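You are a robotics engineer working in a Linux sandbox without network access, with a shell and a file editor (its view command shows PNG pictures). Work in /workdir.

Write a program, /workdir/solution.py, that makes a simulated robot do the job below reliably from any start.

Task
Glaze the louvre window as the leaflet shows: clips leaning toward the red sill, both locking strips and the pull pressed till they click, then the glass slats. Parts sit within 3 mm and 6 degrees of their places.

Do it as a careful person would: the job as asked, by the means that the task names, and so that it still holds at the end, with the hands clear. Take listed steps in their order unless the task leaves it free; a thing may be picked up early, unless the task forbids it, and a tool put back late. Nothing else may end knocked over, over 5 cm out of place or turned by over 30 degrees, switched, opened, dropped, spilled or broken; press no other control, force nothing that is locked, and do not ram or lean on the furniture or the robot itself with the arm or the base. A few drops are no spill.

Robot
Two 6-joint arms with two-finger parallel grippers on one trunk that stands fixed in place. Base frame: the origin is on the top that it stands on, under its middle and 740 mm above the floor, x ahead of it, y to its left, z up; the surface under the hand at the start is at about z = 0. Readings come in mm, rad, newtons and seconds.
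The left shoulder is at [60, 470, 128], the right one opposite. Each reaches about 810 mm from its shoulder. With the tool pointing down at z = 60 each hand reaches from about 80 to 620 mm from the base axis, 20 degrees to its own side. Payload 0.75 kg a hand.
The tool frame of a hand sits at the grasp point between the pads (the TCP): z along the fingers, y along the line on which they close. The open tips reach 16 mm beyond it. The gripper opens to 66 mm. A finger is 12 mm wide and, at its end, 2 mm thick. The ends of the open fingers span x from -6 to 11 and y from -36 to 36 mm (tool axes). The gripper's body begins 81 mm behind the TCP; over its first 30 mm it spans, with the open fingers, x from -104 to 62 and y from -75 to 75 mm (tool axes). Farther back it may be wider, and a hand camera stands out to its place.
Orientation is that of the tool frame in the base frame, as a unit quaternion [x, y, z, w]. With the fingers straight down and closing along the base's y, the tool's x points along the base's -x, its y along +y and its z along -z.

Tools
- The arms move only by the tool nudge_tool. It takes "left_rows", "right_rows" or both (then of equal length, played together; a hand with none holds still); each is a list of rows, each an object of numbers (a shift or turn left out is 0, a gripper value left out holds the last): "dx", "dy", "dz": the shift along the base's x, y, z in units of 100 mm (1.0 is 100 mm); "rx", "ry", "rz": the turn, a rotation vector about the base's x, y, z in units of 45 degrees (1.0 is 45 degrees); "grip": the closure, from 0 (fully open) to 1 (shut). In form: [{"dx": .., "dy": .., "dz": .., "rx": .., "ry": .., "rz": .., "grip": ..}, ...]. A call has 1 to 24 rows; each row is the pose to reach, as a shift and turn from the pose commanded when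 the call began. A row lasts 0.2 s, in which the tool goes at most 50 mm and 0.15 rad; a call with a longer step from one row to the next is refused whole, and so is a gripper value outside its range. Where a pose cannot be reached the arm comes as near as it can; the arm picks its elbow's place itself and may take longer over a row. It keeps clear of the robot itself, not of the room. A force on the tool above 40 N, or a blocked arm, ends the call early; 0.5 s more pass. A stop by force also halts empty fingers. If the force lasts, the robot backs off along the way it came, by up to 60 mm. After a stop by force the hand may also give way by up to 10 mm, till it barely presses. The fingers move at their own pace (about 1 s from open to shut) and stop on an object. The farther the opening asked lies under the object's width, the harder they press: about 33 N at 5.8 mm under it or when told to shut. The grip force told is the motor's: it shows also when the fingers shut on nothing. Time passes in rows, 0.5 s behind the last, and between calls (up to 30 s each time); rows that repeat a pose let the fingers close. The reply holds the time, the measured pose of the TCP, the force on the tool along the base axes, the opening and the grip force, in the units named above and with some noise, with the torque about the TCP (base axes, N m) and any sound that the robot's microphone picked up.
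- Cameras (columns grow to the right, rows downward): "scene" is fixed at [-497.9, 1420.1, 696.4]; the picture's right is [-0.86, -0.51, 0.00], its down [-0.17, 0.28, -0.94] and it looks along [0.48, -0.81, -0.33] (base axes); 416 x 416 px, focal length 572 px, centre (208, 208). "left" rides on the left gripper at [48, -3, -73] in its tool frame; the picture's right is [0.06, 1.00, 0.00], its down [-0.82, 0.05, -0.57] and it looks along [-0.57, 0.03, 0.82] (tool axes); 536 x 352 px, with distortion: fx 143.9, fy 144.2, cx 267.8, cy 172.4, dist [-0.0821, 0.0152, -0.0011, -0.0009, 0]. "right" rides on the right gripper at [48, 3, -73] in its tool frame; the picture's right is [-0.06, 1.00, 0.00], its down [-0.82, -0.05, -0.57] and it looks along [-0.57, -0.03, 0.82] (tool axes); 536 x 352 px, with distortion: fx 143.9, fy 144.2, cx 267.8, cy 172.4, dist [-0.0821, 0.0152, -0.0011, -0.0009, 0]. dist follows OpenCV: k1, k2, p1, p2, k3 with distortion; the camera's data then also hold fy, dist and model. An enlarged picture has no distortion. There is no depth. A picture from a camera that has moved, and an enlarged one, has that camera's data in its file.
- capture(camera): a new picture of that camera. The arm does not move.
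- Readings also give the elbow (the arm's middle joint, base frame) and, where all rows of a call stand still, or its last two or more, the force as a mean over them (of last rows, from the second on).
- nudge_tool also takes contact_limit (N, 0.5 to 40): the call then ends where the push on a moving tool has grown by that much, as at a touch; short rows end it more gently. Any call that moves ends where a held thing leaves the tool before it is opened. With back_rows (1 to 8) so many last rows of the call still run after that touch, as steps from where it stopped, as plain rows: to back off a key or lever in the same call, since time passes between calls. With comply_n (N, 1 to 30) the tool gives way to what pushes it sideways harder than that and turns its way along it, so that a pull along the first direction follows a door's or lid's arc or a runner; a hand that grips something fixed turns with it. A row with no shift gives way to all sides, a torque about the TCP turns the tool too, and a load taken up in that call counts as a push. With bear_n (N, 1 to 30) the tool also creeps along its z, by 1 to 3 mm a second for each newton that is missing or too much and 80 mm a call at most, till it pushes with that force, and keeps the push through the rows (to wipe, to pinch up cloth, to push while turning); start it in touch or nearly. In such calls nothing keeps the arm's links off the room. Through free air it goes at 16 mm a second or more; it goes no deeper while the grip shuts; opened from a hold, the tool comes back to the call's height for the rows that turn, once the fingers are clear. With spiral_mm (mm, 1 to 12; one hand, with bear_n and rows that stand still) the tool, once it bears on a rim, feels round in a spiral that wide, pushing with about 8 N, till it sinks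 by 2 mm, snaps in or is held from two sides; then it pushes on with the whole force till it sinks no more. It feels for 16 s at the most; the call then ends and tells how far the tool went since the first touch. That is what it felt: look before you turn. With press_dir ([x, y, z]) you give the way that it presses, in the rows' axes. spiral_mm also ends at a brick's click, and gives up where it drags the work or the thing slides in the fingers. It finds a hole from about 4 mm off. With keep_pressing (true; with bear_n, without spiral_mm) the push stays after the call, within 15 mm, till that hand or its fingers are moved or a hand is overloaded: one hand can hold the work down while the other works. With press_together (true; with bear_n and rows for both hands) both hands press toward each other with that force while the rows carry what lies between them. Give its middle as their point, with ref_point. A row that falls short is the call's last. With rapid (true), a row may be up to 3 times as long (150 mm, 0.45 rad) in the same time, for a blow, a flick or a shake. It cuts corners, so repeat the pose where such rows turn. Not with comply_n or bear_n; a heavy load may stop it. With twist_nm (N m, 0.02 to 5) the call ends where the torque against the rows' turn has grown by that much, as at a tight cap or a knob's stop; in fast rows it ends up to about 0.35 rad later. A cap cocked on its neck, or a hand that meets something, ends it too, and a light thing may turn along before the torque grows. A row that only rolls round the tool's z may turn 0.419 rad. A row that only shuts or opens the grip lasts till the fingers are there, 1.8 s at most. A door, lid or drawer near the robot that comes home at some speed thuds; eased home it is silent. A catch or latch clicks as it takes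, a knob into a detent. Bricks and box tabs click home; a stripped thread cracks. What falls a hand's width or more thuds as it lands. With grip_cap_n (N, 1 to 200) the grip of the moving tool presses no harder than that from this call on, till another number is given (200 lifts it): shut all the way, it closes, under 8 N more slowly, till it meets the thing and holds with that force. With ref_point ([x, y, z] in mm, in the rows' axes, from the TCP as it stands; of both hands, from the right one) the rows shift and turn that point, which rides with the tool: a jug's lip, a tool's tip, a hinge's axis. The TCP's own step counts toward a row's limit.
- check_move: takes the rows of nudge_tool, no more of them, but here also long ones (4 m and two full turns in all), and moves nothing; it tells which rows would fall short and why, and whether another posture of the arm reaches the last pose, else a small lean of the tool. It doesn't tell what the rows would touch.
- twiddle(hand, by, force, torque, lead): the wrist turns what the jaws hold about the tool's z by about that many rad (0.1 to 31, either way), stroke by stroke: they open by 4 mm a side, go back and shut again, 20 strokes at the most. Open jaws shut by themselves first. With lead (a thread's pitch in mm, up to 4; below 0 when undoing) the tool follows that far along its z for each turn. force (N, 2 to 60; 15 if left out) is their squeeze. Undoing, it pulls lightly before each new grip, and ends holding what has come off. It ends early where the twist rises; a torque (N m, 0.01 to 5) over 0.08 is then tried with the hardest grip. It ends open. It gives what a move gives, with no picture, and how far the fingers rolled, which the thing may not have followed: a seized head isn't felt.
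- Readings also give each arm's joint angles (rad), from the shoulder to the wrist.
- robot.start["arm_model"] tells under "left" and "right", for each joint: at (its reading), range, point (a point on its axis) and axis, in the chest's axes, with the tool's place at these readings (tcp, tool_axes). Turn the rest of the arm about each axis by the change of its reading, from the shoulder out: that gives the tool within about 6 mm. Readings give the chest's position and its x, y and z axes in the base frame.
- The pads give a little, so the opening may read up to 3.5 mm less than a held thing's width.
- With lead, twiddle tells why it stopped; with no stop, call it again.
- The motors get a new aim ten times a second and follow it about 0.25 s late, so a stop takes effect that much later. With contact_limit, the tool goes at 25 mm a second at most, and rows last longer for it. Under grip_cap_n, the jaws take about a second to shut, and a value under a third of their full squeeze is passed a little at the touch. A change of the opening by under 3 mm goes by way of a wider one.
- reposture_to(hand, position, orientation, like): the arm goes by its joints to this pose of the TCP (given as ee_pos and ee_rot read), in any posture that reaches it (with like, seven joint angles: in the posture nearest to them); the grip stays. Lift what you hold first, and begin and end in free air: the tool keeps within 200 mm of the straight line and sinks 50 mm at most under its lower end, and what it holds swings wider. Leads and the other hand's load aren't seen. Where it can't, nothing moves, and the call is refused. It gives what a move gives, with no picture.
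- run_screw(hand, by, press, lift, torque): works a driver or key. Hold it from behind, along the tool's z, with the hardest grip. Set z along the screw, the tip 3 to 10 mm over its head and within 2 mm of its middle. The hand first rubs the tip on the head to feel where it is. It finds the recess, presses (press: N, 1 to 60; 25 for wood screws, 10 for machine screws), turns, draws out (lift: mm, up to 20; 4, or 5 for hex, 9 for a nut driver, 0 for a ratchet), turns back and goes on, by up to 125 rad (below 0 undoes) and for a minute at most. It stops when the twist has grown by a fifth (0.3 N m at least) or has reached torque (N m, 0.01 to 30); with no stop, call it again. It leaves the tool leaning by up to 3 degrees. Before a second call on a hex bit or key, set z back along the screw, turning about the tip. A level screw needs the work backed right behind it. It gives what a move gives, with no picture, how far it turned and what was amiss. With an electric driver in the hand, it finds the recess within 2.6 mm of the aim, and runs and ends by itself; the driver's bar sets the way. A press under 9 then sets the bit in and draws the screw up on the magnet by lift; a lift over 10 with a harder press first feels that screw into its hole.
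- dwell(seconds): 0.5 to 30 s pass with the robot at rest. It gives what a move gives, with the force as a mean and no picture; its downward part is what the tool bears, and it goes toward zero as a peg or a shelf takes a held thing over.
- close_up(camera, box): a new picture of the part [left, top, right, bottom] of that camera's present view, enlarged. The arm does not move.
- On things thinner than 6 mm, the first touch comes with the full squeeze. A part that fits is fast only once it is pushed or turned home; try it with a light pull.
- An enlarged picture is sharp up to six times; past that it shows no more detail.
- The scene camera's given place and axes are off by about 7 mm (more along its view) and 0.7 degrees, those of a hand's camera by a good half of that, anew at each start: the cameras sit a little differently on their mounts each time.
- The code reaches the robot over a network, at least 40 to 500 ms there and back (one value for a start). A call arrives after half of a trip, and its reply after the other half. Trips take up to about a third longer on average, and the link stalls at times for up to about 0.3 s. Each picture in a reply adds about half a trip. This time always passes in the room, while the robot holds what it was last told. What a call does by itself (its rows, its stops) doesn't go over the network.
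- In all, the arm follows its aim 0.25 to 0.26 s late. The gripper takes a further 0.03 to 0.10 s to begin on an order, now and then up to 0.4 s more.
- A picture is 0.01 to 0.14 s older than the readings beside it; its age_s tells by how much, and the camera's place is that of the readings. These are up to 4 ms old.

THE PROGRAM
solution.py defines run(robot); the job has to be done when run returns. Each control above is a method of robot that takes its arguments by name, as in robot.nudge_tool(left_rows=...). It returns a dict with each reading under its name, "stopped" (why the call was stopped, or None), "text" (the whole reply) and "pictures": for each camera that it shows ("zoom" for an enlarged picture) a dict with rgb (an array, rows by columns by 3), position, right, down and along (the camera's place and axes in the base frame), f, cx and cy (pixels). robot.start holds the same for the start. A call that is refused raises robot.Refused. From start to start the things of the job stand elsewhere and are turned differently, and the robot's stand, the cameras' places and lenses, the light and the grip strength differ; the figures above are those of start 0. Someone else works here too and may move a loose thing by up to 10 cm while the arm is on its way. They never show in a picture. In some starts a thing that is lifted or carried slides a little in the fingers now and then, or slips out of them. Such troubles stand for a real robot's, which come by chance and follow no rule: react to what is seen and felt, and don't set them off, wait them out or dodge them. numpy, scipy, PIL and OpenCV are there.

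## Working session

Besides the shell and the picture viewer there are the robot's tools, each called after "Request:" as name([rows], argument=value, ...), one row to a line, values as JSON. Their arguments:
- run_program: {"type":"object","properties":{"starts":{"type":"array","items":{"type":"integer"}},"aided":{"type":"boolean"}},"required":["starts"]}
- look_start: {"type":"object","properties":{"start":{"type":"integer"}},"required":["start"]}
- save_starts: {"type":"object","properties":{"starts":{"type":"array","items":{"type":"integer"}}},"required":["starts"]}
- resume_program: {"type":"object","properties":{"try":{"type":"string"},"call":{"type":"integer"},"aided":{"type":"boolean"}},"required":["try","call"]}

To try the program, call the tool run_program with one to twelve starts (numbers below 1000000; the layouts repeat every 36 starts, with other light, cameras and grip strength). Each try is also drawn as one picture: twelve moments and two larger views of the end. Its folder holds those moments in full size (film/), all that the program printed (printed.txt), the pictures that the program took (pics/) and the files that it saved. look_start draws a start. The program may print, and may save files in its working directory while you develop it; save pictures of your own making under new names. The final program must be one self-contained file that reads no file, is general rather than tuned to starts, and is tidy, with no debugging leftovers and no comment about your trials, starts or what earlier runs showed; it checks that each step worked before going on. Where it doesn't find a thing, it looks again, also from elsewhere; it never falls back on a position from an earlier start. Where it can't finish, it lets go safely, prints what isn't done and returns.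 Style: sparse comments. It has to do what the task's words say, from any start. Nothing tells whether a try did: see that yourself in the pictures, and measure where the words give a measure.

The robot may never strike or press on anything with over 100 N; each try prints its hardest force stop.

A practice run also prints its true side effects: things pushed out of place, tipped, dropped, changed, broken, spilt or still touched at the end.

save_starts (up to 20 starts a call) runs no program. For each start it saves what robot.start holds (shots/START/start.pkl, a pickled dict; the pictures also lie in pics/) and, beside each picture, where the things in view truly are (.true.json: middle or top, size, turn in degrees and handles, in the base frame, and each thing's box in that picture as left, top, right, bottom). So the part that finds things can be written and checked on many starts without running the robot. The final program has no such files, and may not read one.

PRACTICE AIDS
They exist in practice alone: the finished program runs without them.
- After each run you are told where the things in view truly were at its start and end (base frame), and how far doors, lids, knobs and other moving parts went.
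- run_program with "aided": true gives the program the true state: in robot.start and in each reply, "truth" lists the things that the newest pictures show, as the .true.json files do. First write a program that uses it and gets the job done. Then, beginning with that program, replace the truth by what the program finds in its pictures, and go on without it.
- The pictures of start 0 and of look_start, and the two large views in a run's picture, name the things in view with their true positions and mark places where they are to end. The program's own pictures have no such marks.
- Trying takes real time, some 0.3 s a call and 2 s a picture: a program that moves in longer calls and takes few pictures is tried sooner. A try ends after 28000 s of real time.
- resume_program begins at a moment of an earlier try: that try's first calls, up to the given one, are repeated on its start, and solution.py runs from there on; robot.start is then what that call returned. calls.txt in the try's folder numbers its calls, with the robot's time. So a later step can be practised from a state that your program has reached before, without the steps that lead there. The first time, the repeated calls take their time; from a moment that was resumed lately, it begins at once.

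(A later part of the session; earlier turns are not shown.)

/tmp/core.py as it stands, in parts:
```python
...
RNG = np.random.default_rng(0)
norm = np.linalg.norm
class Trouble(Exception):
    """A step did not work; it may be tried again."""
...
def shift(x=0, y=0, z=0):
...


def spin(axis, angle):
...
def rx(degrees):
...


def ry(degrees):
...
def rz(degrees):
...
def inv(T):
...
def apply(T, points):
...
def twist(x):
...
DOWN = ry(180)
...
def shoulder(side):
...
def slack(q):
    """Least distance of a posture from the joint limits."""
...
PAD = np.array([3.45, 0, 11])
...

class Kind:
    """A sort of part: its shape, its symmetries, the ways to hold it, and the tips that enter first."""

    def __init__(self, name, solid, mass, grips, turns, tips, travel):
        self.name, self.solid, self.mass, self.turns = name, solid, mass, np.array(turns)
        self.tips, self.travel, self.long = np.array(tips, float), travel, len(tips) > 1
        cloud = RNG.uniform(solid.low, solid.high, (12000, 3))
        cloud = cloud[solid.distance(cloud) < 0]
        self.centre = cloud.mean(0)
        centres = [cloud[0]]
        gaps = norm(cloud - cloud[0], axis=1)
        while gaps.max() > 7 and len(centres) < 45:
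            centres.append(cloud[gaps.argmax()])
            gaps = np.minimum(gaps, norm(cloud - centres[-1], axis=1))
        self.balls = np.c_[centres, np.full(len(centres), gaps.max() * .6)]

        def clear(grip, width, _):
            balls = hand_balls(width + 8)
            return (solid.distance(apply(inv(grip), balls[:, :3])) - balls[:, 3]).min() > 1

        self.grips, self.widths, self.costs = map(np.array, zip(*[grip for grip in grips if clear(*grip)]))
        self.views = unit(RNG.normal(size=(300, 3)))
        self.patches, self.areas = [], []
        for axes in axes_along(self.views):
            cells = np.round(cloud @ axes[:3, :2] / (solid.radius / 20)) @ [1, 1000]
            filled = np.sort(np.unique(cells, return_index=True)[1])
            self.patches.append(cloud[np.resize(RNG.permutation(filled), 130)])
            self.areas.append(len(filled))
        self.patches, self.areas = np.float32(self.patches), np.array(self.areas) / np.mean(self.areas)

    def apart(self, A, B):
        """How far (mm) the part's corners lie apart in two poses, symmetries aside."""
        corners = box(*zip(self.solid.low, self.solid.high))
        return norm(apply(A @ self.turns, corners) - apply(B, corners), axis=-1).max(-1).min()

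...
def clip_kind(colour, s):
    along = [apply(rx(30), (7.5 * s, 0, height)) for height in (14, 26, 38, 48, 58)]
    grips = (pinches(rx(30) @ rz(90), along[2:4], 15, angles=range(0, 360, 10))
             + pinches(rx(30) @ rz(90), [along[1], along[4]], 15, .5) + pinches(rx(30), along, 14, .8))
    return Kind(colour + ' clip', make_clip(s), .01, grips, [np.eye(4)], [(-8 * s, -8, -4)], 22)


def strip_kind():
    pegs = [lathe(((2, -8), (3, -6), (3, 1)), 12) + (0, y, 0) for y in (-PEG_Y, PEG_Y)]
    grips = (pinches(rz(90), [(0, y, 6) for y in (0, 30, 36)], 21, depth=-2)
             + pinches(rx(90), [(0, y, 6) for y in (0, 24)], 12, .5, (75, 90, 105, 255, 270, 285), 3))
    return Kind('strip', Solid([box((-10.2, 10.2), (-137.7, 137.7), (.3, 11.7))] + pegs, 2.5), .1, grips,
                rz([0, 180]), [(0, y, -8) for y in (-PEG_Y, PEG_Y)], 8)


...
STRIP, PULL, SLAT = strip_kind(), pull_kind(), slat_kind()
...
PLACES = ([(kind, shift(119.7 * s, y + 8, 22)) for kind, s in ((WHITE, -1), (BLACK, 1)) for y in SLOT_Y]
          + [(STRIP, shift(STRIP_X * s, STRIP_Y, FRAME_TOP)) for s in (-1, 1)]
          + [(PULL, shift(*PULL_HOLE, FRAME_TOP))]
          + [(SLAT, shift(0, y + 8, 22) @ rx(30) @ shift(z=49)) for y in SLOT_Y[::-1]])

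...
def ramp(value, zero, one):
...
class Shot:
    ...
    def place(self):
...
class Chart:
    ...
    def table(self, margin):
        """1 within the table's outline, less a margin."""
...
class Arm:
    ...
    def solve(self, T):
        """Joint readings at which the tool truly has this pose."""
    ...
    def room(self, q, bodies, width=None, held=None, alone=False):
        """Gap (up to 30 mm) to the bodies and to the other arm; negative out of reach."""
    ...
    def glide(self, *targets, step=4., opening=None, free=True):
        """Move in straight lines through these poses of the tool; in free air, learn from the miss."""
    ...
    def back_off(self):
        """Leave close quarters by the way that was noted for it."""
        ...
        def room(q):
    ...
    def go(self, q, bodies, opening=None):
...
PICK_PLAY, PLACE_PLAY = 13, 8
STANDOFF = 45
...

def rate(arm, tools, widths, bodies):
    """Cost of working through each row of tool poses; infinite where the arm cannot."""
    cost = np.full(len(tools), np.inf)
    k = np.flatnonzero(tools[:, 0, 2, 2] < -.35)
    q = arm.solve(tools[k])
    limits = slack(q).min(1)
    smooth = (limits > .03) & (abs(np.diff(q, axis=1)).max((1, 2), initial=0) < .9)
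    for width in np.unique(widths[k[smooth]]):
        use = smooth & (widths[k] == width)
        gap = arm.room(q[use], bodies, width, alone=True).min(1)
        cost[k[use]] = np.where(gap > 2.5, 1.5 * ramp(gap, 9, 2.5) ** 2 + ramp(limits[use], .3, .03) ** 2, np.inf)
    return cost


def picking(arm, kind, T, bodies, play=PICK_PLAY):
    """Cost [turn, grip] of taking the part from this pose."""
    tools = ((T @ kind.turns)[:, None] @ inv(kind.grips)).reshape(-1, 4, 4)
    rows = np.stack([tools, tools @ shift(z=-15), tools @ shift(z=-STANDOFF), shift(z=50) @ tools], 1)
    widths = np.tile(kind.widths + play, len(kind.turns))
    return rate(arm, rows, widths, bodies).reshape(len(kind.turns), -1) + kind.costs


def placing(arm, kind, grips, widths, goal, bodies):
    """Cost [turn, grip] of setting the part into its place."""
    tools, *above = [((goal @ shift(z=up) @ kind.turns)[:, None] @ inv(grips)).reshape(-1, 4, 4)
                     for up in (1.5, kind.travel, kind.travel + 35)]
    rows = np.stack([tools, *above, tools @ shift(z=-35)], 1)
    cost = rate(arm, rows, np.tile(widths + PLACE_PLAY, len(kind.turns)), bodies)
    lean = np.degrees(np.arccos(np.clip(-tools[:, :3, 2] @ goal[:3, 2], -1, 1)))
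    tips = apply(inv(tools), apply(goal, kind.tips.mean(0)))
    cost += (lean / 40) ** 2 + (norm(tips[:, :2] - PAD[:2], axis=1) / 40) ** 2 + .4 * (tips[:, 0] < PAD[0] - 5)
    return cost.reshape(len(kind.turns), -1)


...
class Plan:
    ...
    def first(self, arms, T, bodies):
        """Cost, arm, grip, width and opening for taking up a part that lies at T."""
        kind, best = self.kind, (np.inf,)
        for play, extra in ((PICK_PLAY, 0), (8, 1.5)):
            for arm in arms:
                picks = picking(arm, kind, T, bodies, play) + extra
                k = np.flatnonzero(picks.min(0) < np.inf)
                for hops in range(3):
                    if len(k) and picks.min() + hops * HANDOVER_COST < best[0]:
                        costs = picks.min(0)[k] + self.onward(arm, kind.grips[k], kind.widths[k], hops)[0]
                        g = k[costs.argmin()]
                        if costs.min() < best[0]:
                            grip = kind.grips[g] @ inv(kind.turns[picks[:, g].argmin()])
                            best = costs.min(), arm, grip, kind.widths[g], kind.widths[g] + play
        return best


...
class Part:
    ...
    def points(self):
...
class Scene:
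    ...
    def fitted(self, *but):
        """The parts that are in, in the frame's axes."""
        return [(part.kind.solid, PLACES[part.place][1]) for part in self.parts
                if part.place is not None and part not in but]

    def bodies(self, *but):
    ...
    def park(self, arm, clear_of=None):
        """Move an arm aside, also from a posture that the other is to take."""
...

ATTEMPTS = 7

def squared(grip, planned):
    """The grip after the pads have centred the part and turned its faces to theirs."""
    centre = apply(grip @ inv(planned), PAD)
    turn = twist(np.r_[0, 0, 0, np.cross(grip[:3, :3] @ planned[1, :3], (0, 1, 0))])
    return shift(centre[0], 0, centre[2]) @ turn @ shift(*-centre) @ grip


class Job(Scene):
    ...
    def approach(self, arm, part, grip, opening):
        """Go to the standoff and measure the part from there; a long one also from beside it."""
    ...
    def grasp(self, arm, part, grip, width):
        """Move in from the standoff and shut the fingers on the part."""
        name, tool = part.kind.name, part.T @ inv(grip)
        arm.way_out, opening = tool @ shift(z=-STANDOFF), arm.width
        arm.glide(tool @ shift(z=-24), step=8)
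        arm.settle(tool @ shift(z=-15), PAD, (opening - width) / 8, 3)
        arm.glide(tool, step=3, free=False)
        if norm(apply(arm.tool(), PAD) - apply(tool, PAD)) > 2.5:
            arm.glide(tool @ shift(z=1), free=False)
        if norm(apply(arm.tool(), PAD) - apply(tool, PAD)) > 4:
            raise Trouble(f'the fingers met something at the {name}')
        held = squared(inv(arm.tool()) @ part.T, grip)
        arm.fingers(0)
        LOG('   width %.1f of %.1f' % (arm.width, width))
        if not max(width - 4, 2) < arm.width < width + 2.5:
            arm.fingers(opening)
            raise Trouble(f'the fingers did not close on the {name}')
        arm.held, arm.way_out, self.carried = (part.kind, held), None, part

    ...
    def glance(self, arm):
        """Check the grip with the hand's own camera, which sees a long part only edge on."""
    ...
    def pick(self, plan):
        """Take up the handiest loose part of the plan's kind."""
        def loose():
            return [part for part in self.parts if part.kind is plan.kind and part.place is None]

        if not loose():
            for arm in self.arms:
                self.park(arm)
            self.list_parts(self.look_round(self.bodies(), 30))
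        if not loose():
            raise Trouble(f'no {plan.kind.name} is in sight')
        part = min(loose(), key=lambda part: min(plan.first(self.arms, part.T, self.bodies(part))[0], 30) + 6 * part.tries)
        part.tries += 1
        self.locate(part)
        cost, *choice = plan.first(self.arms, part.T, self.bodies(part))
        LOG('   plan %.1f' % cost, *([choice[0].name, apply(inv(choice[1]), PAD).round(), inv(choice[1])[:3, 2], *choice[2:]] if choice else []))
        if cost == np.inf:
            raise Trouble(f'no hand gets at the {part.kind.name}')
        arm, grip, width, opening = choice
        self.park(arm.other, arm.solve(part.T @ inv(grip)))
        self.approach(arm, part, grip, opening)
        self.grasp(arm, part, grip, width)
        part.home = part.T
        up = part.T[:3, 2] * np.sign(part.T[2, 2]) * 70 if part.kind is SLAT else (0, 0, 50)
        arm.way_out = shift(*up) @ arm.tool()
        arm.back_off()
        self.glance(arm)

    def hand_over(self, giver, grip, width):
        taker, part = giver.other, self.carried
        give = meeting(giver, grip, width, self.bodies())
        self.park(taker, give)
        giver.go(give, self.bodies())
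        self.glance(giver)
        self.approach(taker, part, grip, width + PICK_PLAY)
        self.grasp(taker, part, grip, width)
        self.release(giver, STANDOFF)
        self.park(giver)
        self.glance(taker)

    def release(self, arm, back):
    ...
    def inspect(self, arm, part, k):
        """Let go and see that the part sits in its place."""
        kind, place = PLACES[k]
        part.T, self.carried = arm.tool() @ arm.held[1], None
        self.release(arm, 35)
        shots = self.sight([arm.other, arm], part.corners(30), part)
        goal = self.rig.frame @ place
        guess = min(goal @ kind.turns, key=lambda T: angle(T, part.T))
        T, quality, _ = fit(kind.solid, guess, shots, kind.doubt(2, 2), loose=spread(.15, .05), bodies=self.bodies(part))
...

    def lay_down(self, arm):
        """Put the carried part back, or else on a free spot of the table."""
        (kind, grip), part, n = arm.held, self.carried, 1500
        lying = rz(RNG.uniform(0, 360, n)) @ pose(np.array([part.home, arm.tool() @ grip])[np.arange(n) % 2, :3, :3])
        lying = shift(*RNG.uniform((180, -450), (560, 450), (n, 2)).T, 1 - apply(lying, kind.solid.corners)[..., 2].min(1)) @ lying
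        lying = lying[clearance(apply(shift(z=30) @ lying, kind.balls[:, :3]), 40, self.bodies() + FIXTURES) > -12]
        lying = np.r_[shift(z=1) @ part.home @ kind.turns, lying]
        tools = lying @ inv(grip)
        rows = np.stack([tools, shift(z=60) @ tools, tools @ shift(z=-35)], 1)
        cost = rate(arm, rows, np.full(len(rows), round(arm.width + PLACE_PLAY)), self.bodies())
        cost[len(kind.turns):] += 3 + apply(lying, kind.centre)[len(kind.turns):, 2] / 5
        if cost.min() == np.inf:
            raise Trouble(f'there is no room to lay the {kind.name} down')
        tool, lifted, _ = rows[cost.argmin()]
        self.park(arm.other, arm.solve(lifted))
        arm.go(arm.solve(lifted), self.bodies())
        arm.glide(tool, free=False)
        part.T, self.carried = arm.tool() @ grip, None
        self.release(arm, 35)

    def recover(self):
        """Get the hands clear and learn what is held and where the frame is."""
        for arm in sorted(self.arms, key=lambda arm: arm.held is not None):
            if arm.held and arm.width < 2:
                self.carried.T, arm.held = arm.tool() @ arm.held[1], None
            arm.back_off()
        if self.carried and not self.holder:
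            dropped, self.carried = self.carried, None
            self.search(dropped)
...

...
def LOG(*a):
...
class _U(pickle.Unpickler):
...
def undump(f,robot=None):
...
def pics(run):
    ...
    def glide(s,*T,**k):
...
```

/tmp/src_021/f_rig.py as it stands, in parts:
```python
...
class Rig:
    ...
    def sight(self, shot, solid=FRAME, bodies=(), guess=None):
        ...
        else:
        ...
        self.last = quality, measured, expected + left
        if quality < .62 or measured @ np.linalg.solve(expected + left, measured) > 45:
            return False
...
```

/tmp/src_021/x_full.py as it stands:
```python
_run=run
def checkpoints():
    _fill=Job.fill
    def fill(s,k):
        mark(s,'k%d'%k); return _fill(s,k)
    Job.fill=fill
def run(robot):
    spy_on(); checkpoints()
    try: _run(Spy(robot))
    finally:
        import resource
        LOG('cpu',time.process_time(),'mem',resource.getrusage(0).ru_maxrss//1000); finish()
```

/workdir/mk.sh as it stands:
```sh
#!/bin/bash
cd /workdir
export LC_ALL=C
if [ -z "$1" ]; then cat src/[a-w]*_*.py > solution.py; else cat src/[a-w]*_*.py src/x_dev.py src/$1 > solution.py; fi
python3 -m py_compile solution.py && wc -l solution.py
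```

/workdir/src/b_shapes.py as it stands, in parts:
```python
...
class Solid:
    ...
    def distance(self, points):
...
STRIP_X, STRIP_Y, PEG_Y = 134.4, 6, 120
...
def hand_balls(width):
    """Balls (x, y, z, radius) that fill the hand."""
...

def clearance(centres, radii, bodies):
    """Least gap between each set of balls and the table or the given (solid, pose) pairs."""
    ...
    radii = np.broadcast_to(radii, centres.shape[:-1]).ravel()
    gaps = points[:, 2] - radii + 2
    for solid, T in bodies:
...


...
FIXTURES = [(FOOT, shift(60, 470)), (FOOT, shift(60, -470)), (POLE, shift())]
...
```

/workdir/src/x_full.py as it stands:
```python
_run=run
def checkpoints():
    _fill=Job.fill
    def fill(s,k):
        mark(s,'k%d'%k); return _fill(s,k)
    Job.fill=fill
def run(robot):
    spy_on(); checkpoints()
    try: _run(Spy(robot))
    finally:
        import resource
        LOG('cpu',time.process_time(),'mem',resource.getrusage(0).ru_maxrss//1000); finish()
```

```bash
cd /workdir && cat > dev/ed.py <<'E'
def sub(f,a,b,n=1):
    p='/workdir/src/'+f; s=open(p).read(); assert s.count(a)>=1,(f,a); assert n!=1 or s.count(a)==1,('many',f,a); open(p,'w').write(s.replace(a,b))
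def between(f,a,b,new):
    p='/workdir/src/'+f; s=open(p).read(); i=s.index(a); j=s.index(b,i) if b else len(s); open(p,'w').write(s[:i]+new+s[j:])
E
cd dev && python3 - <<'E'
from ed import *
sub('b_shapes.py','def clearance(centres, radii, bodies):','def clearance(centres, radii, bodies, floor=-2):')
sub('b_shapes.py','gaps = points[:, 2] - radii + 2','gaps = points[:, 2] - radii - floor')
between('c_kinds.py','class Kind:','        self.views =','''class Kind:
    """A sort of part: its shape, its symmetries, the ways to hold it, and the tips that enter first.

    A bar-like part has a spine: its axes, its half length and its cross section. seat is how it
    settles in its place.
    """

    def __init__(self, name, solid, mass, grips, turns, tips, travel, spine=None, seat=np.eye(4)):
        self.name, self.solid, self.mass, self.turns = name, solid, mass, np.array(turns)
        self.tips, self.travel, self.long = np.array(tips, float), travel, len(tips) > 1
        self.spine, self.seat = spine, seat
        cloud = RNG.uniform(solid.low, solid.high, (12000, 3))
        cloud = cloud[solid.distance(cloud) < 0]
        self.centre = cloud.mean(0)
        centres = [cloud[0]]
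        gaps = norm(cloud - cloud[0], axis=1)
        while gaps.max() > 7 and len(centres) < 45:
            centres.append(cloud[gaps.argmax()])
            gaps = np.minimum(gaps, norm(cloud - centres[-1], axis=1))
        self.balls = np.c_[centres, np.full(len(centres), gaps.max() * .6)]
        self.grips, self.widths, self.costs = self.usable(*map(np.array, zip(*grips)))
''')
sub('c_kinds.py','''    def apart(self''','''    def usable(self, grips, widths, costs):
        """Those of the grips in which the open hand is clear of the part."""
        keep = np.zeros(len(grips), bool)
        for width in np.unique(widths):
            balls, k = hand_balls(width + 8), widths == width
            keep[k] = clearance(apply(inv(grips[k]), balls[:, :3]), balls[:, 3], [(self.solid, np.eye(4))], -999) > 1
        return grips[keep], widths[keep], costs[keep]

    def rough_grips(self, T, n=9000):
        """Random pinches from above across the spine of a part at T, not square to its faces."""
        axes, half, section = self.spine
        roll, along, shallow = RNG.uniform(0, 2 * np.pi, n), RNG.uniform(-1, 1, n), RNG.uniform(0, 3, n)
        grips = (shift(*PAD) @ shift(z=shallow) @ ry(RNG.uniform(0, 360, n)) @ spin(2, roll)
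                 @ shift(z=half * along) @ inv(axes))
        widths = np.round(abs(np.c_[np.sin(roll), np.cos(roll)]) @ section)
        costs = (widths - min(section)) / 8 + shallow / 6 + along ** 2 / 2 + 2 * abs(grips[:, 2, :3] @ axes[:3, 2]) ** 4
        k = (T @ inv(grips))[:, 2, 2] < -.5
        return self.usable(grips[k], widths[k], costs[k])

    def apart(self''')
sub('c_kinds.py','''[np.eye(4)], [(-8 * s, -8, -4)], 22)''','''[np.eye(4)], [(-8 * s, -8, -4)], 22,
                (rx(30) @ shift(7.5 * s, 0, 36), 30, (15, 14)), shift(0, .5, .3) @ rx(2) @ ry(1.2 * s) @ rz(-.7 * s))''')
sub('c_kinds.py','''for y in (-PEG_Y, PEG_Y)], 8)''','''for y in (-PEG_Y, PEG_Y)], 8,
                (shift(z=6) @ rx(90), 45, (20.4, 11.4)))''')
sub('c_kinds.py','shift(0, y + 8, 22) @ rx(30) @ shift(z=49)','shift(0, y + 8.5, 22.3) @ rx(31.5) @ shift(z=49)')
between('g_plan.py','def rate(','def placing','''def rate(arm, tools, widths, bodies, least=2.5):
    """Cost of working through each row of tool poses; infinite where the arm cannot."""
    cost = np.full(len(tools), np.inf)
    k = np.flatnonzero(tools[:, 0, 2, 2] < -.35)
    q = arm.solve(tools[k])
    limits = slack(q).min(1)
    smooth = (limits > .03) & (abs(np.diff(q, axis=1)).max((1, 2), initial=0) < .9)
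    for width in np.unique(widths[k[smooth]]):
        use = smooth & (widths[k] == width)
        gap = arm.room(q[use], bodies, width, alone=True).min(1)
        cost[k[use]] = np.where(gap > least, (np.maximum(9 - gap, 0) / 5.3) ** 2 + ramp(limits[use], .3, .03) ** 2, np.inf)
    return cost


def picking(arm, tools, openings, bodies, least=2.5):
    """Cost of taking a part up with each of these poses of the tool."""
    rows = np.stack([tools, tools @ shift(z=-15), tools @ shift(z=-STANDOFF), shift(z=50) @ tools], 1)
    return rate(arm, rows, openings, bodies, least)


def snatching(arms, kind, T, bodies):
    """Arm, grip, width and opening for getting a part out of a tight spot in any way."""
    grips = (kind.grips @ inv(kind.turns)[:, None]).reshape(-1, 4, 4)
    widths, costs = np.tile(kind.widths, len(kind.turns)), np.tile(kind.costs, len(kind.turns))
    if kind.spine:
        grips, widths, costs = map(np.concatenate, zip((grips, widths, costs), kind.rough_grips(T)))
    options = []
    for arm, play in product(arms, (12, 7)):
        total = picking(arm, T @ inv(grips), widths + play, bodies, -2) + costs - play / 5
        k = total.argmin()
        options.append((total[k], arm, grips[k], widths[k], widths[k] + play))
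    cost, *choice = min(options, key=lambda option: option[0])
    LOG('   snatch %.1f' % cost, choice[0].name, apply(inv(choice[1]), PAD).round(), (T @ inv(choice[1]))[:3, 2], *choice[2:])
    if cost == np.inf:
        raise Trouble(f'no hand gets at the {kind.name}')
    return choice


''')
sub('g_plan.py','''        for play, extra in ((PICK_PLAY, 0), (8, 1.5)):
            for arm in arms:
                picks = picking(arm, kind, T, bodies, play) + extra
''','''        tools = ((T @ kind.turns)[:, None] @ inv(kind.grips)).reshape(-1, 4, 4)
        for play, extra in ((PICK_PLAY, 0), (8, 1.5)):
            for arm in arms:
                picks = picking(arm, tools, np.tile(kind.widths + play, len(kind.turns)), bodies)
                picks = picks.reshape(len(kind.turns), -1) + kind.costs + extra
''')
sub('h_job.py','[(part.kind.solid, PLACES[part.place][1]) for','[(part.kind.solid, PLACES[part.place][1] @ part.kind.seat) for')
sub('i_job.py','''        goal = self.rig.frame @ place
        guess''','''        goal = self.rig.frame @ place @ kind.seat
        guess''')
sub('i_job.py','''        if not max(width - 4, 2) < arm.width''','''        if not max(width * .6 - 1, 2) < arm.width''')
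between('i_job.py','        if cost == np.inf:\n            raise Trouble(f\'no hand gets','    def hand_over','''        arm, grip, width, opening = choice or snatching(self.arms, part.kind, part.T, self.bodies(part))
        self.park(arm.other, arm.solve(part.T @ inv(grip)))
        self.approach(arm, part, grip, opening)
        self.grasp(arm, part, grip, width)
        part.home = part.T
        up = part.T[:3, 2] * np.sign(part.T[2, 2]) * 70 if part.kind is SLAT else (0, 0, 50)
        arm.way_out = shift(*up) @ arm.tool()
        arm.back_off()
        if cost == np.inf and part.kind is not SLAT:
            self.lay_down(arm)
            part.tries = -1
            raise Trouble(f'the {part.kind.name} had to be moved into the open')
        self.glance(arm)

''')
between('i_job.py','    def lay_down','    def recover','''    def lay_down(self, arm):
        """Put a slat back in its rack, and any other part on a free spot of the table."""
        (kind, grip), part, n = arm.held, self.carried, 3000
        upright = twist(RNG.normal(size=(n, 6)) * (0, 0, 0, .4, .4, 0)) @ DOWN @ grip
        lying = rz(RNG.uniform(0, 360, n)) @ np.where(RNG.random((n, 1, 1)) < .5, part.home, upright)
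        lying[:, :3, 3] = 0
        lying[:, :3, 3] = RNG.uniform((150, -450, 0), (560, 450, 0), (n, 3)) - apply(lying, kind.centre) * (1, 1, 0)
        lying[:, 2, 3] = 2 - apply(lying, kind.solid.corners)[..., 2].min(1)
        gap = clearance(apply(lying, kind.balls[:, :3]) * (1, 1, 0), 35, self.bodies() + FIXTURES, -999)
        reach = norm(apply(lying, kind.centre) - shoulder(arm.side) * (1, 1, 0), axis=1)
        cost = apply(lying, kind.centre)[:, 2] / 4 + abs(reach - 390) / 80 - gap / 10 + np.where(gap > -15, 0, np.inf)
        best = np.argsort(cost)[:400]
        lying, cost = lying[best], cost[best]
        if kind is SLAT:
            lying, cost = np.r_[shift(z=1) @ part.home @ kind.turns, lying], np.r_[np.full(len(kind.turns), -50), cost]
        tools = lying @ inv(grip)
        rows = np.stack([tools, shift(z=70) @ tools, tools @ shift(z=-35)], 1)
        cost += rate(arm, rows, np.full(len(rows), round(arm.width + PLACE_PLAY)), self.bodies(), -1)
        if cost.min() == np.inf:
            raise Trouble(f'there is no room to lay the {kind.name} down')
        tool, lifted, _ = rows[cost.argmin()]
        self.park(arm.other, arm.solve(lifted))
        arm.go(arm.solve(lifted), self.bodies())
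        arm.glide(tool, free=False)
        part.T, self.carried = arm.tool() @ grip, None
        self.release(arm, 35)

''')
sub('i_job.py','''    centre = apply(grip @ inv(planned), PAD)''','''    centre = apply(grip @ inv(planned), PAD)''')
sub('i_job.py','ATTEMPTS = 7','ATTEMPTS = 9')
E
cat > r3.py <<'E'
from h import *
import core
core.LOG=print
for s,k in ((36,2),(38,5),(39,5),(40,5),(43,2)):
    job,_=undump(f'/workdir/runs/021_start{s}/k{k}.pkl')
    P=pics(f'021_start{s}'); kind,place=PLACES[k]
    for i in [i for i,p in enumerate(P) if p[0].startswith('seek')][-3::2]:
        T=P[i][2][0][1]
        part=[p for p in job.parts if p.kind is kind and p.place is None][0]
        t=time.process_time()
        try: snatching(job.arms,kind,T,job.bodies(part))
        except Trouble as e: print(e)
        print(s,'%.1fs'%(time.process_time()-t))
E
OMP_NUM_THREADS=1 python3 r3.py
```

```text
   snatch -1.4 right [  7. -19.  33.] [ 0.02  0.05 -1.  ] 20.0 32.0
36 0.3s
   snatch -1.4 right [  7. -20.  35.] [-0.02 -0.   -1.  ] 20.0 32.0
36 0.3s
   snatch -1.1 right [ -8. -12.  24.] [ 0.09  0.4  -0.91] 18.0 30.0
38 0.2s
   snatch -0.9 right [ -8. -18.  32.] [ 0.2   0.25 -0.95] 18.0 30.0
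38 0.2s
   snatch 0.1 right [ -7. -31.  58.] [-0.28  0.07 -0.96] 15.0 27.0
39 0.3s
   snatch 0.6 right [ -7. -31.  59.] [-0.28  0.01 -0.96] 16.0 28.0
39 0.4s
   snatch -0.6 right [ -8. -27.  51.] [-0.16  0.03 -0.99] 16.0 28.0
40 0.2s
   snatch -0.4 right [ -8. -24.  45.] [-0.34 -0.21 -0.91] 16.0 28.0
40 0.3s
   snatch -1.4 right [  7. -17.  30.] [-0.21 -0.31 -0.93] 19.0 31.0
43 0.4s
   snatch -1.2 right [  6. -16.  33.] [-0.22 -0.32 -0.92] 19.0 31.0
43 0.4s
```

```bash
cd /workdir && sed -i 's/if quality < .62 or measured/if quality < .58 or measured/' src/f_rig.py && ./mk.sh x_full.py
```

```text
2092 solution.py
```

Request:
run_program(starts=[72,37,41,42,45,46,47,48,49,51])

```text
start 72: the program ran to its end; ended at 1110 s after 500 calls; force stops 0; side effects: none; picture: runs/022_start72/film.png
truly, at the start (base frame, mm): louvre window frame middle [398.0, 3.0, 20.0], turned -96.0 degrees; slat clip middle [101.0, -136.0, 11.0], turned 156.0 degrees; slat clip middle [365.0, -356.0, 16.0], turned -100.0 degrees; slat clip middle [540.0, -362.0, 11.0], turned 109.0 degrees; slat clip middle [153.0, -221.0, 11.0], turned -42.0 degrees; slat clip middle [263.0, -300.0, 13.0], turned -90.0 degrees; slat clip middle [610.0, -282.0, 11.0], turned 90.0 degrees; glass slat middle [255.0, 315.0, 51.0], turned -90.0 degrees; glass slat middle [315.0, 315.0, 51.0], turned -90.0 degrees; glass slat middle [375.0, 315.0, 51.0], turned -90.0 degrees; locking strip middle [355.0, -208.0, 16.0], turned -90.0 degrees; locking strip middle [503.0, -496.0, 10.0], turned -92.0 degrees; brass pull middle [355.0, -257.0, 18.0], turned 30.0 degrees; leaflet middle [671.0, 47.0, 133.0], turned -90.0 degrees
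truly, at the end (base frame, mm): louvre window frame middle [399.0, 3.0, 20.0], turned -96.0 degrees; slat clip middle [347.0, 128.0, 52.0], turned -96.0 degrees; slat clip middle [496.0, 112.0, 52.0], turned -96.0 degrees; slat clip middle [421.0, 120.0, 52.0], turned -96.0 degrees; slat clip middle [322.0, -109.0, 52.0], turned -96.0 degrees; slat clip middle [471.0, -124.0, 52.0], turned -96.0 degrees; slat clip middle [396.0, -117.0, 52.0], turned -96.0 degrees; glass slat middle [327.0, 11.0, 63.0], turned 84.0 degrees; glass slat middle [476.0, -5.0, 63.0], turned 84.0 degrees; glass slat middle [401.0, 2.0, 63.0], turned 84.0 degrees; locking strip middle [419.0, 135.0, 42.0], turned 84.0 degrees; locking strip middle [391.0, -131.0, 42.0], turned -96.0 degrees; brass pull middle [277.0, 16.0, 49.0], turned -86.0 degrees
The window is glazed.

start 37: the program ran to its end; ended at 355 s after 158 calls; force stops 0; side effects: none; picture: runs/022_start37/film.png
truly, at the start (base frame, mm): louvre window frame middle [278.0, 143.0, 20.0], turned -89.0 degrees; slat clip middle [60.0, -332.0, 11.0], turned -72.0 degrees; slat clip middle [493.0, -221.0, 11.0], turned 92.0 degrees; slat clip middle [322.0, -196.0, 27.0], turned 108.0 degrees; slat clip middle [547.0, -296.0, 11.0], turned 96.0 degrees; slat clip middle [69.0, -206.0, 11.0], turned 69.0 degrees; slat clip middle [270.0, -409.0, 11.0], turned -73.0 degrees; glass slat middle [205.0, 465.0, 51.0], turned -90.0 degrees; glass slat middle [265.0, 465.0, 51.0], turned -90.0 degrees; glass slat middle [325.0, 465.0, 51.0], turned -90.0 degrees; locking strip middle [305.0, -58.0, 16.0], turned -90.0 degrees; locking strip middle [305.0, -112.0, 16.0], turned -90.0 degrees; brass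 pull middle [469.0, 16.0, 18.0], turned -87.0 degrees; leaflet middle [626.0, 172.0, 133.0], turned -90.0 degrees
truly, at the end (base frame, mm): louvre window frame middle [278.0, 143.0, 20.0], turned -89.0 degrees; slat clip middle [60.0, -332.0, 11.0], turned -72.0 degrees; slat clip middle [211.0, 260.0, 52.0], turned -89.0 degrees; slat clip middle [286.0, 262.0, 52.0], turned -89.0 degrees; slat clip middle [547.0, -296.0, 11.0], turned 96.0 degrees; slat clip middle [69.0, -206.0, 11.0], turned 69.0 degrees; slat clip middle [270.0, -409.0, 11.0], turned -73.0 degrees; glass slat middle [205.0, 465.0, 51.0], turned -90.0 degrees; glass slat middle [265.0, 465.0, 51.0], turned -90.0 degrees; glass slat middle [325.0, 465.0, 51.0], turned -90.0 degrees; locking strip middle [305.0, -58.0, 16.0], turned -90.0 degrees; locking strip middle [305.0, -112.0, 16.0], turned -90.0 degrees; brass pull middle [469.0, 16.0, 18.0], turned -87.0 degrees
Stopped: no hand gets at the white clip. Not fitted: white clip, black clip, black clip, black clip, strip, strip, pull, slat, slat, slat

start 41: the program ran to its end; ended at 1514 s after 785 calls; force stops 0; side effects: none; picture: runs/022_start41/film.png
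truly, at the start (base frame, mm): louvre window frame middle [370.0, 151.0, 20.0], turned 87.0 degrees; slat clip middle [494.0, -189.0, 13.0], turned -6.0 degrees; slat clip middle [466.0, -242.0, 13.0], turned -155.0 degrees; slat clip middle [141.0, -245.0, 11.0], turned -38.0 degrees; slat clip middle [65.0, -322.0, 11.0], turned -87.0 degrees; slat clip middle [128.0, -128.0, 11.0], turned 33.0 degrees; slat clip middle [205.0, -253.0, 14.0], turned -50.0 degrees; glass slat middle [205.0, 465.0, 51.0], turned -90.0 degrees; glass slat middle [265.0, 465.0, 51.0], turned -90.0 degrees; glass slat middle [325.0, 465.0, 51.0], turned -90.0 degrees; locking strip middle [305.0, -58.0, 16.0], turned -90.0 degrees; locking strip middle [400.0, -108.0, 16.0], turned -88.0 degrees; brass pull middle [340.0, -356.0, 18.0], turned 57.0 degrees; leaflet middle [641.0, 159.0, 133.0], turned -89.0 degrees
truly, at the end (base frame, mm): louvre window frame middle [369.0, 149.0, 20.0], turned 86.0 degrees; slat clip middle [351.0, 31.0, 52.0], turned 86.0 degrees; slat clip middle [276.0, 37.0, 52.0], turned 86.0 degrees; slat clip middle [424.0, 27.0, 53.0], turned 88.0 degrees; slat clip middle [368.0, 269.0, 52.0], turned 86.0 degrees; slat clip middle [442.0, 263.0, 52.0], turned 87.0 degrees; slat clip middle [293.0, 274.0, 52.0], turned 86.0 degrees; glass slat middle [457.0, 128.0, 53.0], turned 99.0 degrees; glass slat middle [367.0, 150.0, 63.0], turned -94.0 degrees; glass slat middle [292.0, 155.0, 63.0], turned 86.0 degrees; locking strip middle [354.0, 16.0, 42.0], turned -94.0 degrees; locking strip middle [373.0, 284.0, 42.0], turned -94.0 degrees; brass pull middle [492.0, 141.0, 49.0], turned 0.0 degrees
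Stopped: no slat is in sight. Not fitted: slat

start 42: the program ran to its end; ended at 992 s after 462 calls; force stops 0; side effects: none; picture: runs/022_start42/film.png
truly, at the start (base frame, mm): louvre window frame middle [356.0, 185.0, 20.0], turned 180.0 degrees; slat clip middle [211.0, -202.0, 12.0], turned -128.0 degrees; slat clip middle [160.0, -21.0, 11.0], turned -147.0 degrees; slat clip middle [425.0, 8.0, 29.0], turned 175.0 degrees; slat clip middle [201.0, -351.0, 11.0], turned -70.0 degrees; slat clip middle [357.0, -112.0, 13.0], turned -132.0 degrees; slat clip middle [128.0, -150.0, 11.0], turned 24.0 degrees; glass slat middle [255.0, 465.0, 51.0], turned -90.0 degrees; glass slat middle [315.0, 465.0, 51.0], turned -90.0 degrees; glass slat middle [375.0, 465.0, 51.0], turned -90.0 degrees; locking strip middle [355.0, -58.0, 16.0], turned -90.0 degrees; locking strip middle [592.0, -220.0, 10.0], turned 109.0 degrees; brass pull middle [459.0, -311.0, 18.0], turned -76.0 degrees; leaflet middle [659.0, 136.0, 133.0], turned -86.0 degrees
truly, at the end (base frame, mm): louvre window frame middle [358.0, 184.0, 20.0], turned -180.0 degrees; slat clip middle [477.0, 174.0, 52.0], turned 180.0 degrees; slat clip middle [477.0, 99.0, 52.0], turned 180.0 degrees; slat clip middle [477.0, 249.0, 52.0], turned -180.0 degrees; slat clip middle [239.0, 98.0, 52.0], turned 180.0 degrees; slat clip middle [239.0, 248.0, 52.0], turned -180.0 degrees; slat clip middle [239.0, 173.0, 52.0], turned 180.0 degrees; glass slat middle [255.0, 465.0, 51.0], turned -90.0 degrees; glass slat middle [315.0, 465.0, 51.0], turned -90.0 degrees; glass slat middle [375.0, 465.0, 51.0], turned -90.0 degrees; locking strip middle [492.0, 178.0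, 42.0], turned 180.0 degrees; locking strip middle [224.0, 177.0, 42.0], turned -180.0 degrees; brass pull middle [488.0, -394.0, 11.0], turned -48.0 degrees
Stopped: the fingers met something at the pull. Not fitted: pull, slat, slat, slat

start 45: the program ran to its end; ended at 686 s after 360 calls; force stops 0; side effects: none; picture: runs/022_start45/film.png
truly, at the start (base frame, mm): louvre window frame middle [262.0, 99.0, 20.0], turned -178.0 degrees; slat clip middle [584.0, -230.0, 11.0], turned 102.0 degrees; slat clip middle [534.0, -284.0, 11.0], turned -94.0 degrees; slat clip middle [107.0, -177.0, 11.0], turned -88.0 degrees; slat clip middle [288.0, -205.0, 25.0], turned -178.0 degrees; slat clip middle [276.0, -387.0, 13.0], turned 17.0 degrees; slat clip middle [66.0, -224.0, 13.0], turned -137.0 degrees; glass slat middle [255.0, 415.0, 51.0], turned -90.0 degrees; glass slat middle [315.0, 415.0, 51.0], turned -90.0 degrees; glass slat middle [375.0, 415.0, 51.0], turned -90.0 degrees; locking strip middle [355.0, -108.0, 16.0], turned -90.0 degrees; locking strip middle [355.0, -162.0, 16.0], turned -90.0 degrees; brass pull middle [398.0, -380.0, 18.0], turned -55.0 degrees; leaflet middle [579.0, 179.0, 133.0], turned -97.0 degrees
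truly, at the end (base frame, mm): louvre window frame middle [262.0, 100.0, 20.0], turned -178.0 degrees; slat clip middle [382.0, 18.0, 52.0], turned -178.0 degrees; slat clip middle [380.0, 93.0, 52.0], turned -178.0 degrees; slat clip middle [378.0, 168.0, 52.0], turned -178.0 degrees; slat clip middle [142.0, 161.0, 52.0], turned -178.0 degrees; slat clip middle [496.0, -438.0, 13.0], turned -26.0 degrees; slat clip middle [144.0, 86.0, 52.0], turned -178.0 degrees; glass slat middle [255.0, 415.0, 51.0], turned -90.0 degrees; glass slat middle [315.0, 415.0, 51.0], turned -90.0 degrees; glass slat middle [375.0, 415.0, 51.0], turned -90.0 degrees; locking strip middle [355.0, -108.0, 16.0], turned -90.0 degrees; locking strip middle [355.0, -162.0, 16.0], turned -90.0 degrees; brass pull middle [398.0, -380.0, 18.0], turned -55.0 degrees
Stopped: the black clip had to be moved into the open. Not fitted: black clip, strip, strip, pull, slat, slat, slat

start 46: the program ran to its end; ended at 896 s after 448 calls; force stops 0; side effects: none; picture: runs/022_start46/film.png
truly, at the start (base frame, mm): louvre window frame middle [371.0, -25.0, 20.0], turned 179.0 degrees; slat clip middle [333.0, -384.0, 14.0], turned -80.0 degrees; slat clip middle [228.0, -513.0, 11.0], turned -50.0 degrees; slat clip middle [606.0, -353.0, 11.0], turned 116.0 degrees; slat clip middle [405.0, -508.0, 11.0], turned 127.0 degrees; slat clip middle [66.0, -120.0, 11.0], turned -102.0 degrees; slat clip middle [479.0, -387.0, 11.0], turned -52.0 degrees; glass slat middle [255.0, 315.0, 51.0], turned -90.0 degrees; glass slat middle [315.0, 315.0, 51.0], turned -90.0 degrees; glass slat middle [375.0, 315.0, 51.0], turned -90.0 degrees; locking strip middle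 [355.0, -208.0, 16.0], turned -90.0 degrees; locking strip middle [355.0, -262.0, 16.0], turned -90.0 degrees; brass pull middle [71.0, -228.0, 18.0], turned -102.0 degrees; leaflet middle [687.0, -97.0, 133.0], turned -88.0 degrees
truly, at the end (base frame, mm): louvre window frame middle [371.0, -25.0, 20.0], turned 179.0 degrees; slat clip middle [491.0, 37.0, 52.0], turned 179.0 degrees; slat clip middle [489.0, -37.0, 52.0], turned 179.0 degrees; slat clip middle [487.0, -112.0, 52.0], turned 179.0 degrees; slat clip middle [254.0, 42.0, 52.0], turned 179.0 degrees; slat clip middle [253.0, -32.0, 52.0], turned 179.0 degrees; slat clip middle [251.0, -108.0, 52.0], turned 179.0 degrees; glass slat middle [255.0, 315.0, 51.0], turned -90.0 degrees; glass slat middle [315.0, 315.0, 51.0], turned -90.0 degrees; glass slat middle [375.0, 315.0, 51.0], turned -90.0 degrees; locking strip middle [567.0, 391.0, 11.0], turned -168.0 degrees; locking strip middle [355.0, -262.0, 16.0], turned -90.0 degrees; brass pull middle [71.0, -228.0, 18.0], turned -102.0 degrees
Stopped: the strip is not where it was. Not fitted: strip, strip, pull, slat, slat, slat

start 47: the program ran to its end; ended at 835 s after 430 calls; force stops 0; side effects: none; picture: runs/022_start47/film.png
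truly, at the start (base frame, mm): louvre window frame middle [396.0, -88.0, 20.0], turned -89.0 degrees; slat clip middle [338.0, -573.0, 13.0], turned -39.0 degrees; slat clip middle [370.0, -455.0, 14.0], turned -90.0 degrees; slat clip middle [535.0, -298.0, 11.0], turned 169.0 degrees; slat clip middle [311.0, -402.0, 12.0], turned 122.0 degrees; slat clip middle [47.0, -244.0, 11.0], turned -114.0 degrees; slat clip middle [115.0, -601.0, 11.0], turned -90.0 degrees; glass slat middle [255.0, 215.0, 51.0], turned -90.0 degrees; glass slat middle [315.0, 215.0, 51.0], turned -90.0 degrees; glass slat middle [375.0, 215.0, 51.0], turned -90.0 degrees; locking strip middle [355.0, -308.0, 16.0], turned -90.0 degrees; locking strip middle [355.0, -362.0, 16.0], turned -90.0 degrees; brass pull middle [628.0, -380.0, 18.0], turned -161.0 degrees
truly, at the end (base frame, mm): louvre window frame middle [345.0, -97.0, 20.0], turned -89.0 degrees; slat clip middle [475.0, 408.0, 11.0], turned 160.0 degrees; slat clip middle [370.0, -455.0, 14.0], turned -90.0 degrees; slat clip middle [535.0, -298.0, 11.0], turned 169.0 degrees; slat clip middle [311.0, -402.0, 12.0], turned 122.0 degrees; slat clip middle [47.0, -244.0, 11.0], turned -114.0 degrees; slat clip middle [115.0, -601.0, 11.0], turned -90.0 degrees; glass slat middle [255.0, 215.0, 51.0], turned -90.0 degrees; glass slat middle [315.0, 215.0, 51.0], turned -90.0 degrees; glass slat middle [375.0, 215.0, 51.0], turned -90.0 degrees; locking strip middle [355.0, -308.0, 16.0], turned -90.0 degrees; locking strip middle [355.0, -362.0, 16.0], turned -90.0 degrees; brass pull middle [628.0, -380.0, 18.0], turned -161.0 degrees
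Stopped: the white clip does not go in. Not fitted: white clip, white clip, white clip, black clip, black clip, black clip, strip, strip, pull, slat, slat, slat

start 48: the program ran to its end; ended at 813 s after 370 calls; force stops 0; side effects: none; picture: runs/022_start48/film.png
truly, at the start (base frame, mm): louvre window frame middle [347.0, 85.0, 20.0], turned 0.0 degrees; slat clip middle [314.0, -387.0, 11.0], turned 173.0 degrees; slat clip middle [381.0, -433.0, 11.0], turned -31.0 degrees; slat clip middle [617.0, -123.0, 11.0], turned 126.0 degrees; slat clip middle [143.0, -202.0, 11.0], turned 64.0 degrees; slat clip middle [351.0, -294.0, 16.0], turned -48.0 degrees; slat clip middle [553.0, -272.0, 11.0], turned 120.0 degrees; glass slat middle [255.0, 415.0, 51.0], turned -90.0 degrees; glass slat middle [315.0, 415.0, 51.0], turned -90.0 degrees; glass slat middle [375.0, 415.0, 51.0], turned -90.0 degrees; locking strip middle [261.0, -97.0, 16.0], turned -92.0 degrees; locking strip middle [361.0, -206.0, 14.0], turned 81.0 degrees; brass pull middle [145.0, -342.0, 18.0], turned -152.0 degrees; leaflet middle [673.0, 204.0, 133.0], turned -84.0 degrees
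truly, at the end (base frame, mm): louvre window frame middle [345.0, 82.0, 20.0], turned 2.0 degrees; slat clip middle [226.0, 89.0, 52.0], turned 2.0 degrees; slat clip middle [229.0, 14.0, 52.0], turned 2.0 degrees; slat clip middle [224.0, 164.0, 52.0], turned 2.0 degrees; slat clip middle [465.0, 20.0, 52.0], turned 2.0 degrees; slat clip middle [432.0, -454.0, 13.0], turned -72.0 degrees; slat clip middle [463.0, 95.0, 52.0], turned 2.0 degrees; glass slat middle [255.0, 415.0, 51.0], turned -90.0 degrees; glass slat middle [315.0, 415.0, 51.0], turned -90.0 degrees; glass slat middle [375.0, 415.0, 51.0], turned -90.0 degrees; locking strip middle [261.0, -97.0, 16.0], turned -92.0 degrees; locking strip middle [361.0, -206.0, 14.0], turned 81.0 degrees; brass pull middle [145.0, -342.0, 18.0], turned -152.0 degrees
Stopped: the black clip had to be moved into the open. Not fitted: black clip, strip, strip, pull, slat, slat, slat

start 49: the program ran to its end; ended at 1152 s after 559 calls; force stops 0; side effects: none; picture: runs/022_start49/film.png
truly, at the start (base frame, mm): louvre window frame middle [353.0, 104.0, 20.0], turned -87.0 degrees; slat clip middle [254.0, -297.0, 13.0], turned -99.0 degrees; slat clip middle [75.0, -206.0, 11.0], turned 0.0 degrees; slat clip middle [79.0, -29.0, 11.0], turned -165.0 degrees; slat clip middle [45.0, -330.0, 11.0], turned -102.0 degrees; slat clip middle [540.0, -275.0, 11.0], turned -158.0 degrees; slat clip middle [420.0, -260.0, 12.0], turned -60.0 degrees; glass slat middle [255.0, 415.0, 51.0], turned -90.0 degrees; glass slat middle [315.0, 415.0, 51.0], turned -90.0 degrees; glass slat middle [375.0, 415.0, 51.0], turned -90.0 degrees; locking strip middle [355.0, -108.0, 16.0],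 turned -90.0 degrees; locking strip middle [355.0, -162.0, 16.0], turned -90.0 degrees; brass pull middle [376.0, -392.0, 18.0], turned -161.0 degrees; leaflet middle [642.0, -34.0, 133.0], turned -97.0 degrees
truly, at the end (base frame, mm): louvre window frame middle [353.0, 104.0, 20.0], turned -87.0 degrees; slat clip middle [431.0, 228.0, 52.0], turned -87.0 degrees; slat clip middle [281.0, 220.0, 52.0], turned -88.0 degrees; slat clip middle [356.0, 224.0, 52.0], turned -87.0 degrees; slat clip middle [294.0, -18.0, 52.0], turned -87.0 degrees; slat clip middle [369.0, -14.0, 52.0], turned -87.0 degrees; slat clip middle [444.0, -10.0, 52.0], turned -87.0 degrees; glass slat middle [280.0, 101.0, 63.0], turned 93.0 degrees; glass slat middle [355.0, 105.0, 63.0], turned -87.0 degrees; glass slat middle [430.0, 109.0, 63.0], turned -87.0 degrees; locking strip middle [366.0, -29.0, 42.0], turned 93.0 degrees; locking strip middle [351.0, 239.0, 42.0], turned -87.0 degrees; brass pull middle [230.0, 98.0, 49.0], turned 149.0 degrees
The window is glazed.

start 51: the program ran to its end; ended at 922 s after 472 calls; force stops 0; side effects: none; picture: runs/022_start51/film.png
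truly, at the start (base frame, mm): louvre window frame middle [289.0, 124.0, 20.0], turned -90.0 degrees; slat clip middle [562.0, -62.0, 11.0], turned 119.0 degrees; slat clip middle [86.0, -179.0, 11.0], turned -55.0 degrees; slat clip middle [486.0, -352.0, 11.0], turned -91.0 degrees; slat clip middle [44.0, -324.0, 11.0], turned -35.0 degrees; slat clip middle [464.0, -400.0, 11.0], turned -114.0 degrees; slat clip middle [212.0, -379.0, 11.0], turned -114.0 degrees; glass slat middle [255.0, 415.0, 51.0], turned -90.0 degrees; glass slat middle [315.0, 415.0, 51.0], turned -90.0 degrees; glass slat middle [375.0, 415.0, 51.0], turned -90.0 degrees; locking strip middle [311.0, -54.0, 10.0], turned 95.0 degrees; locking strip middle [355.0, -162.0, 16.0], turned -90.0 degrees; brass pull middle [536.0, -268.0, 18.0], turned -115.0 degrees; leaflet middle [640.0, 202.0, 133.0], turned -86.0 degrees
truly, at the end (base frame, mm): louvre window frame middle [289.0, 124.0, 20.0], turned -90.0 degrees; slat clip middle [373.0, 243.0, 52.0], turned -90.0 degrees; slat clip middle [223.0, 242.0, 52.0], turned -90.0 degrees; slat clip middle [298.0, 243.0, 52.0], turned -90.0 degrees; slat clip middle [375.0, 6.0, 52.0], turned -89.0 degrees; slat clip middle [225.0, 6.0, 52.0], turned -90.0 degrees; slat clip middle [300.0, 6.0, 52.0], turned -90.0 degrees; glass slat middle [255.0, 415.0, 51.0], turned -90.0 degrees; glass slat middle [315.0, 415.0, 51.0], turned -90.0 degrees; glass slat middle [375.0, 415.0, 51.0], turned -90.0 degrees; locking strip middle [311.0, -54.0, 10.0], turned 95.0 degrees; locking strip middle [519.0, -414.0, 10.0], turned -54.0 degrees; brass pull middle [536.0, -268.0, 18.0], turned -115.0 degrees
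Stopped: the strip had to be moved into the open. Not fitted: strip, strip, pull, slat, slat, slat
```

```bash
cd /workdir; for s in 72 37 41 42 45 46 47 48 49 51; do echo "== $s"; grep -E '^(!!|END|cpu)' runs/022_start$s/log.txt | cut -c1-70 | sed -E 's/^END ([0-9]+) ([0-9.]+) off ([0-9.]+) turned ([0-9.]+).*/[\1 q\2 o\3 t\4]/; s/^!!  /!/; s/the //g' | uniq -c | sed -E 's/^ +1 //; s/^ +//' | tr '\n' ' '; echo; done
```

```text
== 72
!no free path for right arm [0 q0.89 o0.5 t1.3] [1 q0.92 o0.3 t0.8] !white clip had to be moved into open [2 q0.89 o0.2 t0.4] [3 q0.87 o0.5 t2.0] [4 q0.82 o0.5 t1.8] !black clip had to be moved into open [5 q0.77 o1.0 t1.3] [6 q0.87 o1.1 t4.1] [7 q0.82 o1.9 t1.5] [8 q0.86 o0.5 t0.8] !no free path for right arm [9 q0.78 o1.9 t1.1] [10 q0.72 o1.8 t0.6] [11 q0.81 o1.6 t0.5] cpu 72.766374056 mem 230 
== 37
[0 q0.90 o0.9 t0.4] [1 q0.92 o0.7 t0.9] 9 !no hand gets at white clip cpu 50.623402331 mem 282 
== 41
[0 q0.67 o1.0 t1.9] !white clip had to be moved into open [1 q0.78 o0.5 t0.8] [2 q0.86 o0.3 t0.5] [3 q0.73 o0.6 t1.0] !black clip had to be moved into open [4 q0.74 o0.4 t1.6] [5 q0.83 o0.5 t1.1] [6 q0.93 o1.7 t1.7] [7 q0.90 o0.8 t5.9] !pull had to be moved into open [8 q0.90 o0.3 t0.3] [9 q0.80 o2.4 t3.1] [10 q0.92 o2.0 t0.9] !slat is not where it was !left arm does not reach [11 q0.26 o2.3 t0.8] !slat does not sit in its place !slat is not where it was !no slat is in sight !slat is not where it was 3 !no slat is in sight cpu 107.11197116 mem 234 
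== 42
[0 q0.88 o0.9 t1.3] [1 q0.94 o0.5 t1.1] [2 q0.82 o1.0 t2.3] [3 q0.84 o1.2 t2.2] [4 q0.88 o0.2 t1.2] [5 q0.89 o0.5 t0.8] [6 q0.77 o1.9 t1.0] !strip had to be moved into open [7 q0.79 o1.1 t1.4] !pull had to be moved into open !pull is not made out in hand !left arm stopped: stopped in row 1 (right hand): held thin !pull is not made out in hand 6 !fingers met something at pull cpu 67.751376108 mem 236 
== 45
[0 q0.81 o0.5 t0.4] [1 q0.78 o0.8 t1.9] [2 q0.83 o0.5 t4.7] [3 q0.85 o0.3 t1.2] 2 !black clip had to be moved into open [4 q0.82 o0.5 t1.2] 9 !black clip had to be moved into open cpu 60.321370842 mem 232 
== 46
[0 q0.71 o2.4 t1.7] [1 q0.79 o1.2 t1.5] 5 !white clip is not where it was [2 q0.79 o0.6 t1.0] [3 q0.76 o0.4 t0.9] [4 q0.81 o1.2 t2.1] [5 q0.84 o0.2 t1.0] 7 !strip had to be moved into open 2 !strip is not where it was cpu 70.381947769 mem 235 
== 47
2 !white clip had to be moved into open 7 !white clip does not go in cpu 56.129129615 mem 236 
== 48
[0 q0.92 o2.6 t1.6] [1 q0.89 o0.3 t1.3] [2 q0.89 o0.6 t0.9] [3 q0.80 o0.3 t1.4] [4 q0.84 o0.4 t1.3] 9 !black clip had to be moved into open cpu 61.891299377 mem 231 
== 49
[0 q0.62 o1.7 t1.6] [1 q0.77 o0.4 t1.5] !white clip had to be moved into open [2 q0.80 o1.0 t2.8] [3 q0.72 o0.6 t3.6] [4 q0.75 o0.6 t1.4] !black clip had to be moved into open [5 q0.82 o1.0 t2.2] [6 q0.82 o0.5 t2.2] !strip is not made out in hand [7 q0.83 o1.6 t0.8] [8 q0.86 o0.5 t0.3] [9 q0.77 o1.7 t0.2] [10 q0.74 o2.0 t1.9] [11 q0.87 o0.9 t2.0] cpu 70.391958685 mem 235 
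== 51
[0 q0.72 o0.9 t0.5] [1 q0.72 o0.3 t1.0] [2 q0.64 o0.4 t1.1] [3 q0.77 o0.5 t1.4] [4 q0.59 o0.9 t2.3] [5 q0.83 o0.3 t1.4] 9 !strip had to be moved into open cpu 68.037085065 mem 235 
```

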